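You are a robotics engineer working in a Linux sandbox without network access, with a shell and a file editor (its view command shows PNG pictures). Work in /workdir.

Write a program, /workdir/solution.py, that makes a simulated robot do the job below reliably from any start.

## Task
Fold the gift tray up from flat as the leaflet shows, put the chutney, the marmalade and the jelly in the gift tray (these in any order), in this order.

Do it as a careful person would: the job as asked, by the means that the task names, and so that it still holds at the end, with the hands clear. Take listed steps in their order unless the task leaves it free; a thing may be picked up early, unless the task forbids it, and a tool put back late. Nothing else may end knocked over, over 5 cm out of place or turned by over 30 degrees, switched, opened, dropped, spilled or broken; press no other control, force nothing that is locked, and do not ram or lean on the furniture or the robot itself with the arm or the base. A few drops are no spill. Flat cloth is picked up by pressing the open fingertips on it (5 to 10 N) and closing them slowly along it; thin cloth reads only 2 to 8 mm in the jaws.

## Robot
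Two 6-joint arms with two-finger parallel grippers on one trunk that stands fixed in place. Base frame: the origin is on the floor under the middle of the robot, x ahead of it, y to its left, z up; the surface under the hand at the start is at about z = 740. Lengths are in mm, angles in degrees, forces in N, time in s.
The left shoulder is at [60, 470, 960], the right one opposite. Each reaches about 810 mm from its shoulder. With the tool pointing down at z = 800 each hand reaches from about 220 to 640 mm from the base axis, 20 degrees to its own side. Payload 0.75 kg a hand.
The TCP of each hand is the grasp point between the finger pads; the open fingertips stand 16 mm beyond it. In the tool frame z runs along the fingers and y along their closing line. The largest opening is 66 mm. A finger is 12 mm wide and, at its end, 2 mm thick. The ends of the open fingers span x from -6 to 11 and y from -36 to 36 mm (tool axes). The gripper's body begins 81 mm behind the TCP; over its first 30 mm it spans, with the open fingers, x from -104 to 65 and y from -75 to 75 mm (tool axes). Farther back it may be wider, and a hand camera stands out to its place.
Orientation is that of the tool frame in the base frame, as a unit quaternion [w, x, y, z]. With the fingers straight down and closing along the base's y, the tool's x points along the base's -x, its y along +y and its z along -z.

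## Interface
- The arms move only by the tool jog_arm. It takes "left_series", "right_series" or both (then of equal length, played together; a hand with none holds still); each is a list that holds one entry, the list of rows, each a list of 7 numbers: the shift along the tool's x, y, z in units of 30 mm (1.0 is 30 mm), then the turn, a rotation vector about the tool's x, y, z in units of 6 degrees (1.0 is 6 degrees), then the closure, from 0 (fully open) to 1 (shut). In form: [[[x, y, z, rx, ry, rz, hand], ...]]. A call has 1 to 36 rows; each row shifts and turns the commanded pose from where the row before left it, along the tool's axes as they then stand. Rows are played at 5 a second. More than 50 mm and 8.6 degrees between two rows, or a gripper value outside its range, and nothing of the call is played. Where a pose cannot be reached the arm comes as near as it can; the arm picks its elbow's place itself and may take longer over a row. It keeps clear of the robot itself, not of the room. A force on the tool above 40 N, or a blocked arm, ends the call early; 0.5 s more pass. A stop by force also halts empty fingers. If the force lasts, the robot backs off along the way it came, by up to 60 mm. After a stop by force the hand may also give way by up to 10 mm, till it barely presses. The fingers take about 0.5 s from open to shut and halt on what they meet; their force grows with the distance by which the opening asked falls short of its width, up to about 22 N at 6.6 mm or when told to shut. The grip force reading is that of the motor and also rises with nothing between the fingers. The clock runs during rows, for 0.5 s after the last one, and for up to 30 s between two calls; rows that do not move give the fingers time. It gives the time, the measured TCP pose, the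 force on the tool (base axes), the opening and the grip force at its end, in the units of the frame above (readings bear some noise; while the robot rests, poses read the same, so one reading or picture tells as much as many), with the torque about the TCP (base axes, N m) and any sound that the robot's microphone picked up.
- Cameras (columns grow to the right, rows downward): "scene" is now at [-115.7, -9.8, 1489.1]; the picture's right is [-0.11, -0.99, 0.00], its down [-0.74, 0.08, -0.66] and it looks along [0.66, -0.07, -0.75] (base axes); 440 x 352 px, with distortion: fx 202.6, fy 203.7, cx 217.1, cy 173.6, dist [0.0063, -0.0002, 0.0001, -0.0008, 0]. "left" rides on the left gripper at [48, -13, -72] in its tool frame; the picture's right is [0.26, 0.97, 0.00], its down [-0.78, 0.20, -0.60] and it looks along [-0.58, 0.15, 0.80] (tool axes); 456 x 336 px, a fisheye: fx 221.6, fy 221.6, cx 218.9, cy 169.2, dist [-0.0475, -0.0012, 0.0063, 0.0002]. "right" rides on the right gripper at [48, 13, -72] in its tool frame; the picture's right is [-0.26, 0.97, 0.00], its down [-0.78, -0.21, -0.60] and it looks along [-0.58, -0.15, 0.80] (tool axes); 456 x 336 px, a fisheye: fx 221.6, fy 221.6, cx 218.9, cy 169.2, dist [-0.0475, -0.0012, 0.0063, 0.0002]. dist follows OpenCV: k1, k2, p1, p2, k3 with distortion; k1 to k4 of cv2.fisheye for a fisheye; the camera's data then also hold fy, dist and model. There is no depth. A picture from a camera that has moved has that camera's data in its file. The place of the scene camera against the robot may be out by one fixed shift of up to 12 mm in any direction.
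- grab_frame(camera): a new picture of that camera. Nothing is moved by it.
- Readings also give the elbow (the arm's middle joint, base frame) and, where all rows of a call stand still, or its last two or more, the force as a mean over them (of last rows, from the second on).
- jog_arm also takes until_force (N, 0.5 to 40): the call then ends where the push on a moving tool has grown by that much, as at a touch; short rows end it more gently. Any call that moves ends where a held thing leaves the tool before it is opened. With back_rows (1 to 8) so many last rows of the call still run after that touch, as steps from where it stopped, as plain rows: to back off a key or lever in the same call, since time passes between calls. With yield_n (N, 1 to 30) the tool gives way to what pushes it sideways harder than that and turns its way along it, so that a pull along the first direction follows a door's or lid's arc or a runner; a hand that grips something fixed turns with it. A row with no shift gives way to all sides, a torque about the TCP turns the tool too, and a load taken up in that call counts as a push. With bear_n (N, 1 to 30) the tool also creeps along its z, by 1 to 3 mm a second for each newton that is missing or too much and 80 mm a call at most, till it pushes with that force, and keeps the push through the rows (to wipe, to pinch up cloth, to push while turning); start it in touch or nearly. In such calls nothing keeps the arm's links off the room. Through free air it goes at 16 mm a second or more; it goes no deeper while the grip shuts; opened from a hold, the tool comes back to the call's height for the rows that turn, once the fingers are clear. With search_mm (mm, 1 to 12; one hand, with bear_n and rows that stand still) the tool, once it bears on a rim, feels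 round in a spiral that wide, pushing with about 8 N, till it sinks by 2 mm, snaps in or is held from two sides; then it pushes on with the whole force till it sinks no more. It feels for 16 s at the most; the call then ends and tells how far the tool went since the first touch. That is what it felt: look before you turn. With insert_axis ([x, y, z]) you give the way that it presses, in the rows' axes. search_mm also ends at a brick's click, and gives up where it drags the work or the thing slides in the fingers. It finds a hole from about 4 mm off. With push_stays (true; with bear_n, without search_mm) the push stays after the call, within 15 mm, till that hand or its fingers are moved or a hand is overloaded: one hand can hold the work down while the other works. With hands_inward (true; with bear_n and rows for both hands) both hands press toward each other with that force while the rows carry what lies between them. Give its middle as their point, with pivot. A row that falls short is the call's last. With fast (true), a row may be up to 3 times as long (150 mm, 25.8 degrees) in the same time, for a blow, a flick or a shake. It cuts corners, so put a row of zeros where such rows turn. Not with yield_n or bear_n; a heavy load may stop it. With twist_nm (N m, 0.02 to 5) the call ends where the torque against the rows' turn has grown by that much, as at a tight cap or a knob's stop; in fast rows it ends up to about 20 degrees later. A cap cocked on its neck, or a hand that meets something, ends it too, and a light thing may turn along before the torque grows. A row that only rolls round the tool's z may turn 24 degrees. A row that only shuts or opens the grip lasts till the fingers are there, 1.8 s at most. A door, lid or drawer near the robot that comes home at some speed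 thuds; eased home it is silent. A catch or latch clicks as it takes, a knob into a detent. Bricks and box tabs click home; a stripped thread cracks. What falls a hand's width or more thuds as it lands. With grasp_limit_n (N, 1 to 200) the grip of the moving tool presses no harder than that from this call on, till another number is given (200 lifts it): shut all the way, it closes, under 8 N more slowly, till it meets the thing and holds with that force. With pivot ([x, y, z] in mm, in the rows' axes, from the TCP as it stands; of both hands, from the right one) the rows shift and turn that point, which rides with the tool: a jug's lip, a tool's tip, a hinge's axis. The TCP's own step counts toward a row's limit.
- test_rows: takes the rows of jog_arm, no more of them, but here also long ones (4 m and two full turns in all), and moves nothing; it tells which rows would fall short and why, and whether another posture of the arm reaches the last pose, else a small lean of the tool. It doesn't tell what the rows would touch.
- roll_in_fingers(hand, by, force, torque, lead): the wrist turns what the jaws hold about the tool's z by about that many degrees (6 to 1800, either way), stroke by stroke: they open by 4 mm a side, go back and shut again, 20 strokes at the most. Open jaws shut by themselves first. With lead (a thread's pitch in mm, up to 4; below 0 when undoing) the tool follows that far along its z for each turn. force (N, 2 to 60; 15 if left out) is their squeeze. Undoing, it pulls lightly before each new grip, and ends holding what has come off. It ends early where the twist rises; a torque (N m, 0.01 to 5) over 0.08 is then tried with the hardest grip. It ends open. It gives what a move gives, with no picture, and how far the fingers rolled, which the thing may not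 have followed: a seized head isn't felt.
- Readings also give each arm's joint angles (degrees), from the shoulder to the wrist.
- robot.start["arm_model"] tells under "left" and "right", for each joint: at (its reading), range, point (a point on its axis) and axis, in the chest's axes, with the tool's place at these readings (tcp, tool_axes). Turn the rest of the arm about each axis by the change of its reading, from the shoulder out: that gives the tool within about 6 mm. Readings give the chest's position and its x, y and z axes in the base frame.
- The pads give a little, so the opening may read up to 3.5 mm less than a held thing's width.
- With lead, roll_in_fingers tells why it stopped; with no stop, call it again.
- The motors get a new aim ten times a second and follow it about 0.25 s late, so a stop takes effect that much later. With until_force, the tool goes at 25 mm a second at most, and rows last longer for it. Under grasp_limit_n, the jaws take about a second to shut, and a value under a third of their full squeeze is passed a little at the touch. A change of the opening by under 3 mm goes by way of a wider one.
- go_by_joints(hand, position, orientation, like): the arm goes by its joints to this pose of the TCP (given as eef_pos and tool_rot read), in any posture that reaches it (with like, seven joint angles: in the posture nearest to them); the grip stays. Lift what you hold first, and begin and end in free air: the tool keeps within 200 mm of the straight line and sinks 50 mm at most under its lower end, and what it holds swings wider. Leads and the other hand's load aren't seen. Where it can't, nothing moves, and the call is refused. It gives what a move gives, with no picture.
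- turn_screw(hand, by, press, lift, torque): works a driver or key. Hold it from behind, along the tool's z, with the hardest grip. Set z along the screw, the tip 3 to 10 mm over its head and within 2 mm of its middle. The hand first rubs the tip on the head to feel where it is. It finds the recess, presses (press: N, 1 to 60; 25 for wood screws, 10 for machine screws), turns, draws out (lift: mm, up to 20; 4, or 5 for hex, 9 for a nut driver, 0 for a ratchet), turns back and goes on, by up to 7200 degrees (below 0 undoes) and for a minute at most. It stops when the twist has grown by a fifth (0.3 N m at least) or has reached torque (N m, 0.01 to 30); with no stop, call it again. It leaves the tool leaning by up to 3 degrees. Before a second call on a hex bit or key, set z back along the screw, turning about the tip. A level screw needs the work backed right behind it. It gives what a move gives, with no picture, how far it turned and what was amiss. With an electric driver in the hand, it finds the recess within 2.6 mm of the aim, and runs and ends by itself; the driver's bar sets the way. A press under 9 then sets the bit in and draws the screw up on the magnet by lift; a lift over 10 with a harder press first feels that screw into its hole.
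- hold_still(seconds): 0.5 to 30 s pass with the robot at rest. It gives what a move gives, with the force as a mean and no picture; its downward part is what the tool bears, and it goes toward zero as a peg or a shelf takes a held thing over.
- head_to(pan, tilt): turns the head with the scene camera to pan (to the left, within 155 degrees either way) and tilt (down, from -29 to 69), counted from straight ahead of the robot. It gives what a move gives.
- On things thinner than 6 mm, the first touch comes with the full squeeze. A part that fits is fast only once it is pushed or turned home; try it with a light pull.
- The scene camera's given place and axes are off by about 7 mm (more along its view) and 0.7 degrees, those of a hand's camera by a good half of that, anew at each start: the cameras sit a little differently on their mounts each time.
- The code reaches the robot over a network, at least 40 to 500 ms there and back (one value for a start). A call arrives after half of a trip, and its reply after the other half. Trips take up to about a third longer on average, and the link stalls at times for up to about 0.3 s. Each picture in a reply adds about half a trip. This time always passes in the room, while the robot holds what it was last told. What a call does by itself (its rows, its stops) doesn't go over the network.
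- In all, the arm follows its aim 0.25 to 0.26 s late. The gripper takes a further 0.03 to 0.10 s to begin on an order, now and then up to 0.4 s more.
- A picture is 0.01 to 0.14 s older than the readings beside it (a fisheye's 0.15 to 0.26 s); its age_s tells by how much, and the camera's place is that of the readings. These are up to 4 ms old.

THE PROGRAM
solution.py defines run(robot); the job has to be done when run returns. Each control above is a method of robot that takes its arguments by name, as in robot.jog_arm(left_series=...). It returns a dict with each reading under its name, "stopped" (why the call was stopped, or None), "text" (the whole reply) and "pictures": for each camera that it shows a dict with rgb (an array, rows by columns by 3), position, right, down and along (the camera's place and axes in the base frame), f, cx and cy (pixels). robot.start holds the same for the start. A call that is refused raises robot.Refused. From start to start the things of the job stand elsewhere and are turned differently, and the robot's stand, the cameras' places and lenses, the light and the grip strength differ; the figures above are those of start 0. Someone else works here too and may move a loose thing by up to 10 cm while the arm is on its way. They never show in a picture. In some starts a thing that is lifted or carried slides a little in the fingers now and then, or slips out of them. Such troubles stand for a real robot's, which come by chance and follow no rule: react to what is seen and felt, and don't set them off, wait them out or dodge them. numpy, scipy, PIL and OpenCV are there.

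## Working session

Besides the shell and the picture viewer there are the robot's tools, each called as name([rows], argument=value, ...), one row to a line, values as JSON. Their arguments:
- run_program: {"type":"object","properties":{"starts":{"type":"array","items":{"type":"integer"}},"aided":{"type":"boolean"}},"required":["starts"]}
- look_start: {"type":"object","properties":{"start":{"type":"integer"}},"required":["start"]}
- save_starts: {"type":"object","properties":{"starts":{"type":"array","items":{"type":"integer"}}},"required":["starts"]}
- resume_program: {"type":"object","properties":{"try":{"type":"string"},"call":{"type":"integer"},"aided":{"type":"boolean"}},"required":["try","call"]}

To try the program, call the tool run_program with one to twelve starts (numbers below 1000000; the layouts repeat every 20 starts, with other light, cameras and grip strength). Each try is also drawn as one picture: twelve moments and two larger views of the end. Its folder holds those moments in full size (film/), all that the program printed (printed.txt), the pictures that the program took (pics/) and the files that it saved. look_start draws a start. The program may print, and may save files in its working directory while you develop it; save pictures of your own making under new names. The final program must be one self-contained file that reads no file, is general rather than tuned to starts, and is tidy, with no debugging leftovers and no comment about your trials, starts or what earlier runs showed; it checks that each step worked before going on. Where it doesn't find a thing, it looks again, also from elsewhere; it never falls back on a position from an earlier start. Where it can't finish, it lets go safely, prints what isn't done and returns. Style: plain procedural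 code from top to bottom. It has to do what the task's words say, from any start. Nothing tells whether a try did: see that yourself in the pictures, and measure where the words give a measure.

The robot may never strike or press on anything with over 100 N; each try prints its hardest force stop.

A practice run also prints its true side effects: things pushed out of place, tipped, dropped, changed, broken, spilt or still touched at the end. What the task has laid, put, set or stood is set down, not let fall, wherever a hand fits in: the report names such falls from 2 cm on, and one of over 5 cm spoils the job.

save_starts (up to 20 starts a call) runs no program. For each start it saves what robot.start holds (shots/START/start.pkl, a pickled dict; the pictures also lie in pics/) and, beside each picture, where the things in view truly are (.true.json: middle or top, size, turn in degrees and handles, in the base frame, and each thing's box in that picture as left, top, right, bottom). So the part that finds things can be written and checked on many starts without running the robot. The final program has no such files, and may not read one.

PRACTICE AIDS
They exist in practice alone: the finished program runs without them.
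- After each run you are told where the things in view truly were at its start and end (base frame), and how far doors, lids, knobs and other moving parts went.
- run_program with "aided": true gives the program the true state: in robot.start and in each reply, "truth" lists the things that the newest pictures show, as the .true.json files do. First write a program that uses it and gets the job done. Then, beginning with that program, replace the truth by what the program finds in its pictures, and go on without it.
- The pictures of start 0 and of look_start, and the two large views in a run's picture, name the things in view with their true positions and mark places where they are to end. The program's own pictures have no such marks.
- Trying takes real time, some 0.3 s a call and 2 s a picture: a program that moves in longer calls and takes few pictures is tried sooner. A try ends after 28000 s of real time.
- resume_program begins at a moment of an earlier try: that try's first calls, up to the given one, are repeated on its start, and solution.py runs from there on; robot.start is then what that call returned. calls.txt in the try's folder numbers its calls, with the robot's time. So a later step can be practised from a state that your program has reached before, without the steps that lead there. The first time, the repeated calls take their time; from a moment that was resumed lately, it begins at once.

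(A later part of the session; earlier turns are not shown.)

```bash
cd /workdir; cat src/i_fold.py
```

```text
def pad_at(x, y, z, side, R):
    """Where the open left hand has to be for the finger on that side of the tray to be at this point."""
    return at(x, y, z) + 33 * side * R[:, 1]


def finger_beside_edge(side, y, R, force):
    """Set the open left hand down with its outer finger on the table, just outside a long edge of the card."""
    hover("left", pad_at(104 * side, y, 70, side, R), R)
    move("left", to(pad_at(112 * side, y, 15, side, R), step=12), to(rows=2))
    look("left", close=True)
    touch("left", pad_at(109 * side, y, 0, side, R), force)


def loosen_wall(sx):
    """Break a long wall's crease: pin the wall down and lift the rest of the card by the opposite edge."""
    y = (0 if sx > 0 else 80) - world["origin"][1]
    hold("right", 69 * sx, y - 30, 18, lean_x=np.interp(world["origin"][0], [415, 440], [6, -2]) if sx > 0 else -12)
    R = within_reach("left", at(35 - 45 * sx, y, 0), facing(90, -7 * sx))
    finger_beside_edge(-sx, y, R, 5)
    inward = sx * world["axes"][:, 0]

    def edge(a, push, **pace):
        c, s = np.cos(np.radians(a)), np.sin(np.radians(a))
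        force = push[0] * (c * inward - s * UP) + push[1] * (s * inward + c * UP)
        return to(pad_at(sx * (HALF_WIDTH - 163 * c), y, 163 * s, -sx, R), push=force, **pace)

    move_both({"left": [edge(0, (5, -5), rows=4), edge(0, (7, -2.5), rows=6), edge(0, (7, -1), rows=3)],
               "right": [to(push=-18 * UP - 3 * inward, rows=10)]})
    move("left", edge(2, (7, 0.3), step=1.5), edge(6, (7, 0.6), step=3), *[edge(a, (6.5 + sx, 1.3), step=4) for a in (13, 25, 36, 46 - 4 * sx)], to())
    move("left", *[edge(a, (2.7, 1.2), step=6) for a in (35, 26, 18, 12)])
    move_both({"left": [to(push=0 * UP, rows=2), to(pad_at(-114 * sx, y, 22, -sx, R), rows=4)], "right": [to(push=-18 * UP, rows=2)]})
    expect(("wall", sx), 10)


def raise_wall(sx):
    """Sweep a long wall up and far over the floor, so that it springs back to upright."""
    y = 80 if sx > 0 else 35
    hold("right", 1 - 3 * sx, y - 77, 20, lean_x=0 if sx > 0 else 7, lean_y=32)
    R = within_reach("left", at(80 * sx, y, 0), facing(90, 10, 22) if sx > 0 else facing(82, -13, 18))
    first = max(9, angle("wall", sx))
    finger_beside_edge(sx, y, R, 2)
    inward, overlap = -sx * world["axes"][:, 0], min(11, WALL * np.sin(np.radians(first)))

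    def sweep(a, effort=1, rows=1):
        c, s = np.cos(np.radians(a)), np.sin(np.radians(a))
        out, z = (WALL * c + 1.5 * s - overlap / 3, WALL * s - overlap) if a < 72 else (35 * c + 1.5 * s, 35 * s - 1.5 * c)
        force = (4.5 + 0.35 * max(0, a - 127)) * (s * inward + c * UP)
        return to(pad_at(sx * (HALF_WIDTH + out), y, z, sx, R), push=effort * force + 3 * max(0, 1 - a / 50) * inward, rows=rows)

    angles = np.r_[np.arange(first, 100, 6), np.arange(100, 164, 3), 163, 163]
    move("left", to(sweep(first)["tip"] - 8 * inward, push=0 * UP, rows=2, step=10), sweep(first, 0, rows=4))
    move_both({"left": [sweep(a) for a in angles],
               "right": [to(push=-22 * UP - 4 * np.sin(np.radians(max(a, 90))) * min(1, a / 50) * inward) for a in angles]})
    move("left", *[sweep(a, 0) for a in np.linspace(160, 90, 6)], to(pad_at(sx * (HALF_WIDTH + 17), y, 40, sx, R)))
    expect(("wall", sx), 85)
    expect(("ear", sx, -1), -36, -36)


def fold_ears(hand):
    """Sweep the two ears at the hand's end far in, so that they spring back to lie across the end."""
    sy = SIDE[hand]
    hold(OTHER[hand], 0, -20 * sy, 15)
    hover(hand, *over_end(hand))

    def sweep(sx, a, z=13, clear=0, step=8):
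        along, off, lean = [np.interp(a, [-50, 0, 45, 90, 130, 170], values)
                            for values in ([40, 43, 42, 38, 34, 30], [12, 7, 8, 13, 17, 11], [3, 14, 16, 6, 0, 0])]
        c, s = np.cos(np.radians(a)), np.sin(np.radians(a))
        tip = at(sx * (62 - along * s + (off + clear) * c), sy * (EAR_CREASE + along * c + (off + clear) * s), z)
        return to(tip, within_reach(hand, tip, facing(0, sx * lean, sy * lean)), 0, step=step)

    for sx in (1, -1):
        if not ear_is_in(sx, sy):
            move(hand, sweep(sx, -50, 80, 8, 30), sweep(sx, -50, 14, 8, 12))
            move(hand, *[sweep(sx, a, np.interp(a, [45, 120], [14, 10])) for a in np.linspace(-50, 172, 21)], to())
            move(hand, *[sweep(sx, a) for a in np.linspace(156, 90, 5)], sweep(sx, 80, 80, 0, 12))
            expect(("ear", sx, sy), 88)
            # The sweep presses the long wall outward; nudge it upright again.
            R = within_reach(hand, at(88 * sx, 100 * sy, 35), facing(0))
            move(hand, *[to(at(x * sx, 100 * sy, z), R, step=step) for x, z, step in ((90, 70, 25), (90, 35, 12), (66, 35, 5), (66, 35, 5), (80, 40, 8), (80, 80, 15))])


def ear_is_in(sx, sy):
    return angle("ear", sx, sy) > 70


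def loosen_end(hand):
    """Break an end wall's crease: take the near wall and tip the tray up on that end."""
    sy = SIDE[hand]
    hover(hand, at(-35, 130 * sy, 90), facing(-90 * sy))
    grip, R, pivot = at(-59.5, 78 * sy, 7), facing(-90 * sy, 0, -10 * sy), at(0, HALF_LENGTH * sy, 0)
    move(hand, to(at(-63, 74 * sy, 64), R, 30, step=12), to(), to(grip, step=12), to(gap=0, rows=4), to(rows=2))

    def tip_up(a):
        turn = from_rotvec(-sy * np.radians(a) * world["axes"][:, 0])
        return to(pivot + turn @ (grip - pivot) + 7 * UP * min(1, a / 12), turn @ R)

    move(hand, *[tip_up(a) for a in np.linspace(0, 50, 13)], to())
    move(hand, *[tip_up(a) for a in np.linspace(50, 0, 11)], to(rows=2), to(gap=30, rows=3), to(at(-63, 74 * sy, 65), step=15))
    expect(("outer", sy), 20)


def roll_end(hand):
    """Push the end wall up, roll the inner wall over the ears, pinch the two and push the tabs into their slots."""
    sy = SIDE[hand]
    hold(OTHER[hand], 0, -10 * sy, 16, lean_y=28)
    hover(hand, *over_end(hand))
    inward = -sy * world["axes"][:, 1]
    rest = vec(*[angle(name, sy) for name in END])

    def finger(out, z, gap=66, push=0 * UP, lean=0, **pace):
        """A leg for the finger nearer to the tray's middle."""
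        R = facing(0, 0, sy * lean)
        return to(at(0, sy * (HALF_LENGTH + out), z) + sy * gap / 2 * R[:, 1], R, gap, push, **pace)

    def on_inner_wall(angles, along):
        turns = np.radians(np.cumsum(angles))
        return [WALL, RIM, along] @ np.c_[np.cos(turns), np.sin(turns)] + CARD / 2 * vec(np.sin(turns[2]), 1 - np.cos(turns[2]))

    if rest[1] + rest[2] < 40:
        move(hand, finger(108, 75, 20, step=15), finger(108, 14, 20, step=12))
        touch(hand, finger(108, 0, 20)["tip"], 0)
        legs = [finger(*on_inner_wall([a, min(5, a / 5), min(5, a / 5)], INNER + 1) + [6.6, -14], 20 if a < 45 else 66,
                       inward * min(3, 1.2 / np.sin(np.radians(a))), step=8) for a in np.linspace(10, 90, 17)]
        legs += [finger(-24, 68, 66, inward, step=4.5), finger(-24, 52, 46, -4 * UP, step=4.5), finger(-25, 40, 35, -3 * UP, step=4.5),
                 finger(-26, 32, 28, -4 * UP, step=4.5), finger(-25, 15, 28, -2.5 * UP, step=4.5)]
    else:
        # An end that has sprung back from an earlier roll needs the other finger behind its outer wall.
        z = np.clip(on_inner_wall(rest, 24)[1], 52, 62)
        legs = [finger(50, 105, 36, lean=40), finger(50, z, 36, lean=40, step=12), finger(-20, z, 36, inward, 40, step=6),
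                finger(-12, 52, 19, inward - 4 * UP, 40, rows=4), finger(-12, 42, 15, -10 * UP, 20, rows=4), finger(-12, 30, 15, -10 * UP, step=3)]
    world["clicks"] = 0
    move(hand, *legs, to())
    for gap in (6.5, 5, 3):
        # Closing on the way up lifts the tabs over the floor; sliding down pinched drags them into the slots.
        move(hand, finger(-20, 17, 22, 2 * UP, rows=2), finger(-14, 22, 16, 4 * UP, rows=2), finger(-8, 26, 10, 4 * UP, rows=2), to())
        if width(hand) > 16:
            break
        move(hand, to(gap=gap, push=0 * UP), to(rows=2))
        move(hand, finger(-3 - gap / 2, 12, gap, -12 * UP, rows=6), to(rows=2))
        rest_at(hand, finger(-3 - gap / 2, in_tray(true_pose(hand)[0])[2], gap)["tip"])
        move(hand, to(push=0 * UP, rows=2), finger(-23, 18, 28, rows=3), finger(-25, 15, 28))
        if world["clicks"]:
            break
    move(hand, finger(-30, 20, 40, rows=2), finger(-30, 60, 48, step=12))
    expect(("outer", sy), *([90, 90, 90] if world["clicks"] else [50, 54, 45]))


def seat_end(hand):
    """Press on the rim over both tabs, so that they are home."""
    sy = SIDE[hand]
    R = within_reach(hand, at(0, 112 * sy, WALL), facing(-90 * sy))
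    hover(hand, at(0, 115 * sy, 75), R)
    move(hand, to(at(0, 115 * sy, 56), step=7))
    settle(hand)
    move(hand, to(at(0, 115 * sy, 47), step=4), to(at(0, 115 * sy, 43), push=-18 * UP, rows=4), to(rows=2), to(at(0, 115 * sy, 60), push=0 * UP, rows=4))
    world["seated"].add(sy)
```

```bash
cd /workdir; cat src/a_kin.py src/b_move.py src/c_cam.py src/f_hands.py
```

```text
import re
from contextlib import suppress

import cv2
import numpy as np
from scipy.spatial.transform import Rotation

TABLE = 740.0
SIGNS = (-1, 1)
HANDS = ("left", "right")
SIDE = {"left": 1, "right": -1}
OTHER = {"left": "right", "right": "left"}
TIP = np.array([4.3, 0.0, 16.0])
UP = np.array([0.0, 0.0, 1.0])
DOWN = np.diag([-1.0, 1.0, -1.0])
UPPER_ARM = np.array([59.55, 0.0, 300.0])
FOREARM = 300.0
WRIST_TO_TIP = TIP + [0, 0, 199.75]
GRIPPER_BODY = np.array([(x, y, -81) for x in (-104, 65) for y in (-75, 75)]) - TIP


def vec(*values):
    return np.array(values, float)


def unit(v):
    return np.asarray(v, float) / max(np.linalg.norm(v), 1e-9)


def apart(a, b):
    """Distance as seen from above."""
    return np.linalg.norm((a - b)[:2])


def rot(axis, degrees):
    """Rotation about the x, y or z axis."""
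    c, s = np.cos(np.radians(degrees)), np.sin(np.radians(degrees))
    if axis == "x":
        return np.array([[1, 0, 0], [0, c, -s], [0, s, c]])
    if axis == "y":
        return np.array([[c, 0, s], [0, 1, 0], [-s, 0, c]])
    return np.array([[c, -s, 0], [s, c, 0], [0, 0, 1]])


def from_rotvec(v):
    return cv2.Rodrigues(np.asarray(v, float))[0]


def to_rotvec(R):
    return Rotation.from_matrix(R).as_rotvec()


def shoulder(hand):
    return vec(60, 470 * SIDE[hand], 960)


def forward(hand, q):
    """Fingertip place, tool axes, joint points and joint axes at these joint angles."""
    R0 = rot("z", q[0])
    R2 = R0 @ rot("y", q[1] + q[2] - 90)
    R3 = R2 @ rot("x", q[3])
    R = R3 @ rot("y", q[4]) @ rot("x", q[5]) @ rot("y", 90)
    base = shoulder(hand)
    elbow = base + R0 @ rot("y", q[1]) @ UPPER_ARM
    wrist = elbow + FOREARM * R2[:, 0]
    points = np.array([base, base, elbow, wrist, wrist, wrist])
    axes = np.array([UP, R0[:, 1], R0[:, 1], R2[:, 0], R3[:, 1], R[:, 2]])
    return wrist + R @ WRIST_TO_TIP, R, points, axes


def inverse(hand, tip, R):
    """Joint angles (elbow up) that bring the fingertips to this pose."""
    w = tip - R @ WRIST_TO_TIP - shoulder(hand)
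    upper = np.linalg.norm(UPPER_ARM)
    d = min(np.linalg.norm(w), upper + FOREARM - 0.5)
    kink = np.degrees(np.arctan2(UPPER_ARM[0], UPPER_ARM[2]))
    rise = np.degrees(np.arctan2(w[2], np.hypot(w[0], w[1])))
    a = np.degrees(np.arccos((upper ** 2 + d ** 2 - FOREARM ** 2) / (2 * upper * d)))
    b = np.degrees(np.arccos((FOREARM ** 2 + d ** 2 - upper ** 2) / (2 * FOREARM * d)))
    q0 = np.degrees(np.arctan2(w[1], w[0]))
    q1 = 90 - kink - rise - a
    q2 = 90 + b - rise - q1
    M = (rot("z", q0) @ rot("y", q1 + q2 - 90)).T @ R @ rot("y", -90)
    wrist = [np.arctan2(M[1, 0], -M[2, 0]), np.arccos(np.clip(M[0, 0], -1, 1)), np.arctan2(M[0, 1], M[0, 2])]
    return np.r_[q0, q1, q2, np.degrees(wrist)]


def spare_reach(hand, tip, R):
    return 572 - np.linalg.norm(tip - R @ WRIST_TO_TIP - shoulder(hand))


def within_reach(hand, tip, R):
    """The same tool axes, leaning to the hand's own side as far as it takes to get there and the table allows."""
    for _ in range(30):
        leaning = rot("x", -SIDE[hand]) @ R
        if spare_reach(hand, tip, R) > 14 or (GRIPPER_BODY @ leaning[2]).min() < 8:
            break
        R = leaning
    return R


def joint_torques(hand, q, force):
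    """Joint torques (N m) of a force at the fingertips."""
    tip, _, points, axes = forward(hand, q)
    return np.cross(axes, tip - points) @ force / 1000


STIFFNESS = vec(0.75, 4.6, 3.9, 1.36, 0.65, 0.18)
FRICTION = {"left": vec(0.31, 0.68, 0.56, 0.2, 0.2, 0.36), "right": vec(0.27, 0.84, 0.58, 0.2, 0.2, 0.34)}
SAG = vec(0, 0.15, 0.2, 0.7, 0.5, 0)

world = {}
arms = {}


class Trouble(Exception):
    """A step of the job did not work."""


def note(reply):
    world["reply"] = reply
    world["clicks"] += str(reply.get("heard")).count("click")
    return reply


def reading(hand):
    """Fingertip pose as the motors read it."""
    w, x, y, z = world["reply"][hand + "_tool_rot"]
    R = Rotation.from_quat([x, y, z, w]).as_matrix()
    return np.array(world["reply"][hand + "_eef_pos"], float) + R @ TIP, R


def sag(hand, q):
    _, R, points, axes = forward(hand, q)
    links = [(0.8, 0.3 * points[1] + 0.7 * points[2], 1), (0.75, (points[2] + points[3]) / 2, 2),
             (0.85, points[3] + 90 * R[:, 2] - 12 * R[:, 0], 5)]
    return SAG * sum(mass * 0.00981 * np.cross(axes, at - points)[:, 2] * (np.arange(6) <= last)
                     for mass, at, last in links)


def take_stock(hand):
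    """Make the hand's present pose its goal, and tell the robot so unless the other hand is too near for that."""
    q = inverse(hand, *reading(hand))
    arms[hand].update(goal=true_pose(hand), q=q, way=np.zeros(6), push=np.zeros(3))
    with suppress(world["robot"].Refused):
        command(hand, forward(hand, q + sag(hand, q))[:2])


def true_pose(hand):
    tip, R = reading(hand)
    return tip + arms[hand]["shift"], arms[hand]["twist"] @ R


def correct(hand, shift, twist):
    """Take in how far the hand truly lies from where it is read."""
    arm = arms[hand]
    tip, R = arm["goal"]
    arm.update(goal=(tip + shift - arm["shift"], twist @ arm["twist"].T @ R), shift=shift, twist=twist)


def aim_for(hand, tip, R, gap, push):
    """Joint aims and opening that bring the soft arm to a pose, against its friction and sag, pushing with a force."""
    arm = arms[hand]
    q = inverse(hand, tip - arm["shift"], arm["twist"].T @ R)
    flex = 0.3 * joint_torques(hand, q, push - arm["push"]) / STIFFNESS
    arm["way"] = np.clip(arm["way"] + (q - arm["q"] + flex) / 0.05, -1, 1)
    arm.update(q=q, goal=(tip, R), gap=gap, push=push)
    return np.r_[q + sag(hand, q) + FRICTION[hand] * arm["way"] + arm["bias"] + joint_torques(hand, q, push) / STIFFNESS, gap]


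def row_between(hand, pose, aim):
    (old_tip, old_R), (tip, R) = pose, forward(hand, aim)[:2]
    shift = old_R.T @ (tip - R @ TIP - old_tip + old_R @ TIP)
    return np.r_[shift / 30, np.degrees(to_rotvec(old_R.T @ R)) / 6, np.clip(1 - aim[6] / 66, 0, 1)]


def to(tip=None, R=None, gap=None, push=None, step=30.0, rows=1):
    """One leg of a path; what is left out stays as it is."""
    return {"tip": tip, "R": R, "gap": gap, "push": push, "step": step, "rows": rows}


def waypoints(hand, legs):
    tip, R = arms[hand]["goal"]
    gap, push = arms[hand]["gap"], arms[hand]["push"]
    points = []
    for leg in legs:
        tip1, R1, gap1, push1 = [old if leg[key] is None else leg[key]
                                 for key, old in (("tip", tip), ("R", R), ("gap", gap), ("push", push))]
        turn = to_rotvec(R.T @ R1)
        n = int(np.ceil(max(leg["rows"], np.linalg.norm(tip1 - tip) / leg["step"], np.degrees(np.linalg.norm(turn)) / 5.5)))
        for t in np.arange(1, n + 1) / n:
            points.append((tip + t * (tip1 - tip), R @ from_rotvec(t * turn), gap + t * (gap1 - gap), push + t * (push1 - push)))
        tip, R, gap, push = tip1, R1, gap1, push1
    return points


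def command(hand, pose):
    """Tell the robot the hand's commanded pose outright, keeping the arm's posture."""
    tip, R = pose
    x, y, z, w = Rotation.from_matrix(R).as_quat()
    note(world["robot"].go_by_joints(hand=hand, position=(tip - R @ TIP).tolist(), orientation=[w, x, y, z],
                                     like=list(world["reply"][hand + "_joint angles"])))
    arms[hand]["command"] = pose


def move_both(paths):
    """Play a path for each hand named."""
    carrying = any(holds_jar(hand) for hand in paths)
    points = {hand: waypoints(hand, legs) for hand, legs in paths.items()}
    rows, poses = {hand: [] for hand in paths}, {hand: [] for hand in paths}
    for i in range(max(len(p) for p in points.values())):
        aims = {hand: aim_for(hand, *p[min(i, len(p) - 1)]) for hand, p in points.items()}
        steps = [row_between(hand, arms[hand]["command"], aim) for hand, aim in aims.items()]
        parts = 1 + int(max(max(np.linalg.norm(step[:3]) / 1.5, np.linalg.norm(step[3:6]) / 1.25) for step in steps))
        for hand, aim in aims.items():
            before = np.r_[inverse(hand, *arms[hand]["command"]), aim[6]]
            for between in np.linspace(before, aim, parts + 1)[1:]:
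                rows[hand].append(row_between(hand, arms[hand]["command"], between).tolist())
                arms[hand]["command"] = forward(hand, between)[:2]
                poses[hand].append(arms[hand]["command"])
    ends = {hand: arms[hand]["command"] for hand in HANDS}
    done = 0
    while done < max(len(r) for r in rows.values()):
        reply = note(world["robot"].jog_arm(**{hand + "_series": [r[done:done + 36]] for hand, r in rows.items()}))
        trouble = reply["stopped"] or ("a pose is out of reach" if "out of reach" in reply["text"] else None)
        if not trouble:
            done += 36
            continue
        for hand in HANDS:
            arms[hand]["command"] = reading(hand)
        # Card that slides out from between the fingers stops the rows too, but is no mishap.
        if carrying or "left the tool" not in trouble:
            raise Trouble(trouble)
        done += int(re.search(r"stopped in row (\d+)", reply["text"])[1])
        for hand in sorted(HANDS, key=lambda hand: hand in paths):
            command(hand, poses[hand][done - 1] if hand in paths else ends[hand])
    for hand in HANDS:
        arms[hand]["command"] = ends[hand]


def move(hand, *legs):
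    move_both({hand: legs})


def jaws(hand, gap):
    arms[hand]["gap"] = gap
    note(world["robot"].jog_arm(**{hand + "_series": [[[0, 0, 0, 0, 0, 0, 1 - gap / 66]]]}))


def width(hand):
    return world["reply"][hand + "_width"]


def holds_jar(hand):
    return arms[hand]["gap"] == 0 and 38 < width(hand) < 53


def settle(hand, within=1.0, tries=3):
    """Trim the command till the readings show the fingertips at their goal."""
    arm = arms[hand]
    for _ in range(tries):
        if np.linalg.norm(true_pose(hand)[0] - arm["goal"][0]) < within:
            return
        q = inverse(hand, *reading(hand))
        lag = inverse(hand, *arm["command"]) - q - sag(hand, q) - FRICTION[hand] * arm["way"]
        arm["bias"] = np.clip(arm["bias"] + 0.7 * (lag - arm["bias"]), -0.7, 0.7)
        arm["q"] = q
        move(hand, to(rows=2))


def rest_at(hand, tip):
    """Take the place where a contact has halted the fingertips as their goal."""
    arm = arms[hand]
    arm["goal"] = (tip, arm["goal"][1])
    arm["q"] = inverse(hand, tip - arm["shift"], arm["twist"].T @ arm["goal"][1])


def camera_of(picture):
    axes = np.array([picture["right"], picture["down"], picture["along"]], float).T
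    return np.array(picture["position"], float), Rotation.from_matrix(axes).as_matrix()


def to_pixels(picture, points):
    """Pixels of points given in the camera's axes."""
    k = picture["dist"]
    x, y, z = np.moveaxis(points, -1, 0)
    if picture["model"] == "fisheye":
        r = np.maximum(np.hypot(x, y), 1e-9)
        t = np.minimum(np.arctan2(r, z), 1.9)
        scale = t * (1 + k[0] * t ** 2 + k[1] * t ** 4 + k[2] * t ** 6 + k[3] * t ** 8) / r
        u, v = x * scale, y * scale
    else:
        x, y = x / np.maximum(z, 1), y / np.maximum(z, 1)
        r2 = np.minimum(x * x + y * y, 6)
        scale = 1 + k[0] * r2 + k[1] * r2 ** 2 + k[4] * r2 ** 3
        u = x * scale + 2 * k[2] * x * y + k[3] * (r2 + 2 * x * x)
        v = y * scale + 2 * k[3] * x * y + k[2] * (r2 + 2 * y * y)
    return np.stack([picture["f"] * u + picture["cx"], picture["fy"] * v + picture["cy"]], -1)


def project(picture, camera, points):
    return to_pixels(picture, (np.asarray(points, float) - camera[0]) @ camera[1])


def rays(picture, pixels):
    """Unit rays of pixels, in the camera's axes."""
    K = np.array([[picture["f"], 0, picture["cx"]], [0, picture["fy"], picture["cy"]], [0, 0, 1]], float)
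    undistort = cv2.fisheye.undistortPoints if picture["model"] == "fisheye" else cv2.undistortPoints
    flat = undistort(np.array(pixels, float).reshape(-1, 1, 2), K, np.array(picture["dist"], float)).reshape(-1, 2)
    d = np.c_[flat, np.ones(len(flat))]
    return d / np.linalg.norm(d, axis=1, keepdims=True)


def sample(image, pixels):
    pixels = np.asarray(pixels, np.float32)
    flat = pixels if pixels.ndim == 3 else pixels[None]
    values = cv2.remap(image, flat[..., 0], flat[..., 1], cv2.INTER_LINEAR)
    return values if pixels.ndim == 3 else values[0]


def route(hand, tip, R):
    """The legs to a pose with open fingers, by way of a height that clears the jars and the wrist's mid-range."""
    here, here_R = arms[hand]["goal"]
    start, end = [vec(point[0], point[1], max(point[2], TABLE + 105)) for point in (here, tip)]
    halfway = [to((start + end) / 2, DOWN, 66)] if abs(yaw_of(R @ DOWN) - yaw_of(here_R @ DOWN)) > 120 else []
    return [to(push=0 * UP, rows=3 if arms[hand]["push"].any() else 1), to(start, step=15),
            *halfway, to(end, R, 66), to(tip, step=15), to(rows=2)]


def route_aside(hand):
    return route(hand, vec(300, 430 * SIDE[hand], 960), DOWN)


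def hover(hand, tip, R):
    """Go to a pose over the tray and find the tray from there."""
    origin, axes = world["origin"], world["axes"]
    move(hand, *route(hand, tip, R))
    look(hand)
    if np.linalg.norm(world["origin"] - origin) > 45 or abs(yaw_of(axes.T @ world["axes"])) > 12:
        raise Trouble("the tray has been moved")


def touch(hand, tip, force):
    """Lower the fingertips on what lies at this point, take that for their true height, and press."""
    move(hand, to(tip + 3 * UP, step=4), to(tip - 2 * UP, push=-6 * UP, rows=4), to())
    above = true_pose(hand)[0][2] - tip[2]
    if above > 12:
        raise Trouble(f"something is under the {hand} hand")
    if above > -5:
        correct(hand, arms[hand]["shift"] - above * UP, arms[hand]["twist"])
        rest_at(hand, tip)
    move(hand, to(tip, push=-force * UP, rows=2))


def hold(hand, x, y, force, lean_x=0, lean_y=30):
    """Press the card to the table with closed fingers."""
    R = within_reach(hand, at(x, y, 0), rot("y", lean_x) @ rot("x", -lean_y * SIDE[hand]) @ DOWN)
    hover(hand, at(x, y, 75), R)
    move(hand, to(at(x, y, 60), within_reach(hand, at(x, y, 0), R), 0, rows=3), to(at(x, y, 15), step=12))
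    touch(hand, at(x, y, CARD), force)


def over_end(hand):
    """The pose over the hand's end of the tray from which its camera sees all of the card."""
    return at(0, 190 * SIDE[hand], 85), facing(-90 * SIDE[hand])


def inspect(hand, creases=()):
    """Let the tray go and measure these creases."""
    move_both({hand: route(hand, *over_end(hand)), OTHER[hand]: route_aside(OTHER[hand])})
    world.pop("yaw", None)
    look(hand, creases)


def let_go():
    """After a mishap: ease off, open the fingers unless one would be driven into the table, and rise."""
    for hand in HANDS:
        take_stock(hand)
        if abs(arms[hand]["goal"][1][2, 1]) < 0.3 or width(hand) > 30:
            jaws(hand, 66)
    for hand in sorted(HANDS, key=width, reverse=True):
        move(hand, *route(hand, *arms[hand]["goal"])[:2])
```

```bash
cd /workdir; cat src/g_jars.py src/h_room.py src/j_main.py
```

```text
def grip_point(foot, R):
    return foot + 46 * UP + 12 * R[:, 2]


def others(name):
    return [foot for other, foot in world["jars"].items() if other != name]


def wall_distance(point):
    """How far a point is from the line of the tray's walls, seen from above; below zero inside."""
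    beyond = np.abs(in_tray(point)[:2]) - [61, 116]
    return np.linalg.norm(np.maximum(beyond, 0)) + min(beyond.max(), 0)


def best_grip(hand, name, foot, lean):
    """Cost and tool axes of the best spin for holding a jar here: in reach, the fingers and the camera clear."""
    x, y, _ = foot - shoulder(hand)
    grips = []
    for spin in range(-75, 76, 15):
        R = rot("z", np.degrees(np.arctan2(y, x)) + spin) @ rot("y", -lean) @ DOWN
        fingers = [foot + 38 * s * R[:, 1] for s in SIGNS]
        low_parts = fingers + [grip_point(foot, R) + R @ vec(55, 0, -90)] * (lean > 25)
        gaps = [apart(part, other) - JAR_RADIUS - 12 for part in low_parts for other in others(name)]
        gaps += [abs(wall_distance(finger)) - 8 for finger in fingers if walls_up()]
        roll, pitch = inverse(hand, grip_point(foot, R), R)[3:5]
        spare = min(spare_reach(hand, grip_point(foot, R), R), pitch - 8, 105 - abs(roll))
        grips.append((abs(spin) / 10 + 2 * max(0, 15 - min(gaps)) + max(0, 35 - spare) / 5 + 1000 * (spare < 10), R))
    return min(grips, key=lambda grip: grip[0])


def plan_carry(name, spot):
    """The hand, and its axes at the jar and at the spot, for moving a jar upright; None if out of reach."""
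    plans = []
    for hand in HANDS:
        for lean in range(0, 50, 5):
            (cost, R), (spot_cost, spot_R) = [best_grip(hand, name, foot, lean) for foot in (world["jars"][name], spot)]
            plans.append((cost + spot_cost + abs(lean - 15) / 5, hand, R, spot_R))
    cost, *plan = min(plans, key=lambda plan: plan[0])
    return plan if cost < 1000 else None


def check_grip(hand, name):
    if not holds_jar(hand):
        raise Trouble(f"the {name} is not in the {hand} hand")


def pick_up(hand, name, R):
    move(hand, *route(hand, grip_point(world["jars"][name], R) + 55 * UP, R))
    look_at_jar(hand, name)
    for _ in range(4):
        tip = grip_point(world["jars"][name], R)
        if spare_reach(hand, tip, R) < 3:
            raise Trouble(f"the {name} has been moved")
        move(hand, to(tip + 42 * UP, step=15), to(rows=2))
        settle(hand, within=2)
        if look_at_jar(hand, name) < 6:
            break
    tip = grip_point(world["jars"][name], R)
    move(hand, to(tip + 36 * UP, rows=2), to(tip, step=8), to())
    jaws(hand, 0)
    check_grip(hand, name)


def carry(hand, name, spot, R):
    """Carry the held jar to over a spot, just so high that it clears what is in its way even if it slides in the fingers."""
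    tip, start_R = arms[hand]["goal"]
    start = tip - grip_point(0, start_R)
    parts = np.linspace(0, 1, 2 + int(apart(start, spot) / 18))
    feet = [(start + t * (spot - start)) * [1, 1, 0] + TABLE * UP for t in parts]
    turns = [start_R @ from_rotvec(t * to_rotvec(start_R.T @ R)) for t in parts]
    heights = []
    for foot, turn in zip(feet, turns):
        near_jar = any(apart(foot + s * turn[:, 1], other) < 57 for s in (-24, 0, 24) for other in others(name))
        near_wall = walls_up() and wall_distance(foot) < (50 if len(world["seated"]) == 2 else 150)
        heights.append(max(34, 82 * near_wall, 98 * near_jar))
    heights = [max(h - 1.2 * apart(foot, other) for h, other in zip(heights, feet)) for foot in feet]
    move(hand, *[to(grip_point(foot + h * UP, turn), turn, step=22) for foot, turn, h in zip(feet, turns, heights)], to(rows=2))
    check_grip(hand, name)
    world["jars"][name] = fit_lid(grab(hand), hand_camera(hand), true_pose(hand)[0] - grip_point(0, R), lower=34)[0]
    arms[hand]["slip"] = max(0, (true_pose(hand)[0] - grip_point(world["jars"][name], R))[2])


def set_down(hand, name, spot):
    """Lower the held jar till it is felt to stand, and let it go; tells whether the spot was free."""
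    tip, R = arms[hand]["goal"]
    down, start = grip_point(spot, R), 22 + arms[hand]["slip"]
    move(hand, to(vec(down[0], down[1], tip[2]), step=12), to(down + start * UP, step=8), to())
    if true_pose(hand)[0][2] > down[2] + start + 14:
        move(hand, to(tip, step=12))
        return False
    step = np.clip(apart(spot, shoulder(hand)) ** 2 / 35000, 3.5, 8)
    halts = 0
    for height in np.arange(start - step, -17, -step):
        before = true_pose(hand)[0][2]
        move(hand, to(down + height * UP, step=4))
        check_grip(hand, name)
        halts += before - true_pose(hand)[0][2] < 0.55 * step
        if halts > (true_pose(hand)[0][2] > down[2] + 12):
            break
    rest_at(hand, vec(down[0], down[1], true_pose(hand)[0][2]))
    move(hand, to(), to(gap=66, rows=3), to(rows=2), to(down + 48 * UP, step=12), to(rows=2))
    world["jars"][name] = vec(spot[0], spot[1], TABLE)
    return True


def move_jar(name, spot, into_tray=False):
    """Stand a jar on a spot, or else back where it stood."""
    plan = plan_carry(name, spot)
    if not plan:
        raise Trouble(f"the {name} is out of reach")
    hand, R, spot_R = plan
    slot = in_tray(spot)
    pick_up(hand, name, R)
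    home = world["jars"][name]
    try:
        carry(hand, name, spot, spot_R)
        for _ in range(3 * into_tray):
            look(hand)
            spot = at(*slot)
            if apart(spot, world["jars"][name]) < 25:
                break
            carry(hand, name, spot, spot_R)
        stands = set_down(hand, name, spot)
    except Trouble:
        check_grip(hand, name)
        take_stock(hand)
        stands = False
    if not stands:
        carry(hand, name, home, R)
        set_down(hand, name, home)
        raise Trouble(f"the {name} found no place to stand")
    look_at_jar(hand, name)


def is_packed(name):
    return wall_distance(world["jars"][name]) < -12


def pack(name, y):
    """Stand a jar in the tray, at this place along it or as near as the other jars allow."""
    def merit(spot):
        return 5 * min([56] + [apart(spot, other) for other in others(name)]) - apart(spot, at(0, y, 0))

    if not is_packed(name):
        move_jar(name, max((at(across, along, CARD) for across in (0, -16, 16) for along in range(-72, 73, 6)), key=merit), into_tray=True)
    return is_packed(name)


def work_place():
    """Where both hands reach all of the card, and all of it lies on the table."""
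    x = np.clip(world["edge"] + 122, 390, 425)
    return vec(x, 0.4 * (x - 390) + 5, TABLE)


def is_in_place():
    return apart(world["origin"], work_place()) < 25 and abs(yaw_of(world["axes"])) < 9


def slide_poses(origin, yaw):
    """The tray's poses on its way to the work place."""
    steps = 2 + int(max(apart(origin, work_place()) / 7, abs(yaw) / 2.5))
    return [(origin + t * (work_place() - origin), rot("z", (1 - t) * yaw)) for t in np.linspace(0, 1, steps)]


def is_in_the_way(feet, margin=0):
    """Whether the card or the hands would meet a jar at a place (or at each of many), in sliding the tray or in folding it."""
    poses = [(world["origin"], world["axes"])] if is_in_place() else slide_poses(world["origin"], yaw_of(world["axes"]))
    zones = [(poses[-1], (189, 252)), (poses[-1], (64, 304))] + [(pose, size) for pose in poses for size in ((150, 215), (106, 264))]
    return np.any([np.all(np.abs((feet - origin) @ axes)[..., :2] < vec(*size) + margin, -1) for (origin, axes), size in zones], 0)


def park(name):
    """Stand a jar on the nearest spot of bare table beside the work place."""
    feet, picture = world["jars"], world["view"]
    xs, ys = np.arange(max(world["edge"] + 50, 280), 760, 15), np.arange(min([-345] + [foot[1] for foot in feet.values()]), 480, 15)
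    covered = from_above(picture, camera_of(picture), picture["pink"] * (picture["light"] > 0.5), xs, ys, TABLE).ravel() > 0.25
    grid = np.array([(x, y, TABLE) for x in xs for y in ys])
    clutter = grid[covered & ~is_in_the_way(grid, 25)]

    def cost(spot):
        stretch = min(apart(spot, shoulder(hand)) for hand in HANDS) - 550
        return apart(spot, feet[name]) + max(0, 350 - spot[0]) + 8 * np.sum(np.linalg.norm(clutter - spot, axis=1) < 120) + 5 * max(0, stretch)

    for margin, farthest in ((25, 640), (10, 690)):
        for spot in sorted(grid[~is_in_the_way(grid, margin) & (grid[:, 0] < farthest)], key=cost):
            if all(apart(spot, other) > 65 + margin for other in others(name)) and plan_carry(name, spot):
                return move_jar(name, spot)
    raise Trouble(f"there is no free place for the {name}")


def slide_tray():
    """Press on the card with both hands and slide it to the work place."""
    spots, views = {}, []
    for hand in HANDS:
        spots[hand] = vec(0, SIDE[hand] * (60 if walls_up() else np.clip(100 - SIDE[hand] * world["origin"][1], 90, 190)), 0)
        hold(hand, 0, spots[hand][1], 9, lean_y=17)
        views.append(np.r_[world["origin"], yaw_of(world["axes"])])
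    *origin, yaw = np.mean(views, 0)
    poses, paths, ends = slide_poses(vec(*origin), yaw), {}, {}
    for hand in HANDS:
        tips = np.array([place + axes @ spots[hand] for place, axes in poses])
        tips += arms[hand]["goal"][0] - tips[0]
        upright = rot("x", -17 * SIDE[hand]) @ DOWN
        paths[hand] = [to(tip, within_reach(hand, tip, upright), push=-9 * UP + 1.5 * unit(tip - last)) for last, tip in zip(tips, tips[1:])]
        ends[hand] = tips[-1]
    for _ in range(4):
        move_both({hand: paths[hand] + [to()] for hand in HANDS})
        short = {hand: (ends[hand] - true_pose(hand)[0]) * [1, 1, 0] for hand in HANDS}
        stretch = (short["left"] - short["right"]) * [0, 0.5, 0]
        short = {hand: short[hand] - SIDE[hand] * stretch for hand in HANDS}
        if max(np.linalg.norm(left) for left in short.values()) < 4:
            break
        paths = {hand: [to(arms[hand]["goal"][0] + short[hand], step=5)] for hand in HANDS}
    for hand in HANDS:
        rest_at(hand, vec(*true_pose(hand)[0][:2], ends[hand][2]))
    move_both({hand: [to(push=-9 * UP, rows=2)] for hand in HANDS})
    world.update(origin=work_place(), axes=np.eye(3))
    inspect("left")


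def look_round():
    move_both({hand: route_aside(hand) for hand in HANDS})
    for hand in HANDS:
        if np.abs(inverse(hand, *reading(hand)) - arms[hand]["q"]).max() > 1.5:
            command(hand, arms[hand]["command"])
    survey()


def make_room():
    """Clear the jars out of the way and bring the tray to the work place."""
    for _ in range(8):
        blocking = [name for name in JARS if is_in_the_way(world["jars"][name])]
        if blocking:
            park(max(blocking, key=lambda name: abs(world["jars"][name][1])))
        elif is_in_place():
            return
        else:
            slide_tray()
            look_round()
    raise Trouble("there is no room to fold the tray")


def attempt(what, step):
    """Try a step till it tells that it is done, looking round before each try."""
    for tries in range(6):
        try:
            if tries:
                let_go()
            look_round()
            if step(tries):
                return
            print(f"{what}: not done yet")
        except (Trouble, world["robot"].Refused) as trouble:
            print(f"{what}: {trouble}")
    let_go()
    raise Trouble(f"could not {what}")


def fold(what, action, hand, creases, is_done):
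    """One step of the folding, checked by measuring these creases with this hand's camera."""
    def step(tries):
        make_room()
        if tries:
            inspect(hand, creases)
        if not is_done():
            action()
            inspect(hand, creases)
        return is_done()

    if not is_done():
        attempt(what, step)


def fold_tray():
    walls = [("wall", sx) for sx in SIGNS]
    for sx, name in ((1, "far"), (-1, "near")):
        fold(f"loosen the {name} wall", lambda: loosen_wall(sx), "left", walls[sx > 0:], lambda: angle("wall", sx) > 8)
    for sx, name in ((1, "far"), (-1, "near")):
        fold(f"raise the {name} wall", lambda: raise_wall(sx), "left", walls, lambda: angle("wall", sx) > 75)
    for hand, sy in SIDE.items():
        ears = [("ear", sx, sy) for sx in SIGNS]
        fold(f"fold the {hand} ears in", lambda: fold_ears(hand), hand, walls + ears, lambda: all(ear_is_in(sx, sy) for sx in SIGNS))
    for hand, sy in SIDE.items():
        end = [(name, sy) for name in END]
        world["clicks"] = 0
        fold(f"loosen the {hand} end", lambda: loosen_end(hand), hand, end[:1], lambda: angle("outer", sy) > 11)
        fold(f"roll the {hand} end in", lambda: roll_end(hand), hand, end, lambda: world["clicks"] and angle("outer", sy) > 78)
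        fold(f"seat the {hand} end", lambda: seat_end(hand), hand, end, lambda: sy in world["seated"] and angle("outer", sy) > 78)


def pack_jars():
    for _ in range(3):
        right, middle, left = sorted(JARS, key=lambda name: in_tray(world["jars"][name])[1])
        for name, y in ((middle, 0), (right, -66), (left, 66)):
            if not is_packed(name):
                attempt(f"put the {name} in", lambda tries: pack(name, y))
        look_round()
        if all(is_packed(name) for name in JARS):
            return
    raise Trouble("the jars do not stay in the tray")


def begin(robot):
    world.update(robot=robot, reply=robot.start, angles=np.zeros(len(CREASES)), jars={}, seated=set(), clicks=0)
    world["casts"] = {camera: measure_cast(picture) for camera, picture in robot.start["pictures"].items()}
    for hand in HANDS:
        arms[hand] = {"command": reading(hand), "bias": np.zeros(6), "gap": 66.0,
                      "shift": np.zeros(3), "twist": np.eye(3), "errors": [np.zeros(4)], "spins": []}
        calibrate_camera(hand, add_colours(robot.start["pictures"][hand], world["casts"][hand]))
    for hand in HANDS:
        take_stock(hand)


def run(robot):
    try:
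        begin(robot)
        fold_tray()
        pack_jars()
        print("The tray is folded and holds the three jars.")
    except (Trouble, robot.Refused) as trouble:
        undone = ["folding the tray"] * (len(world["seated"]) < 2)
        undone += [f"putting the {name} in" for name in JARS if name not in world["jars"] or not is_packed(name)]
        print(f"Stopped: {trouble}. Not done: {', '.join(undone)}.")
```

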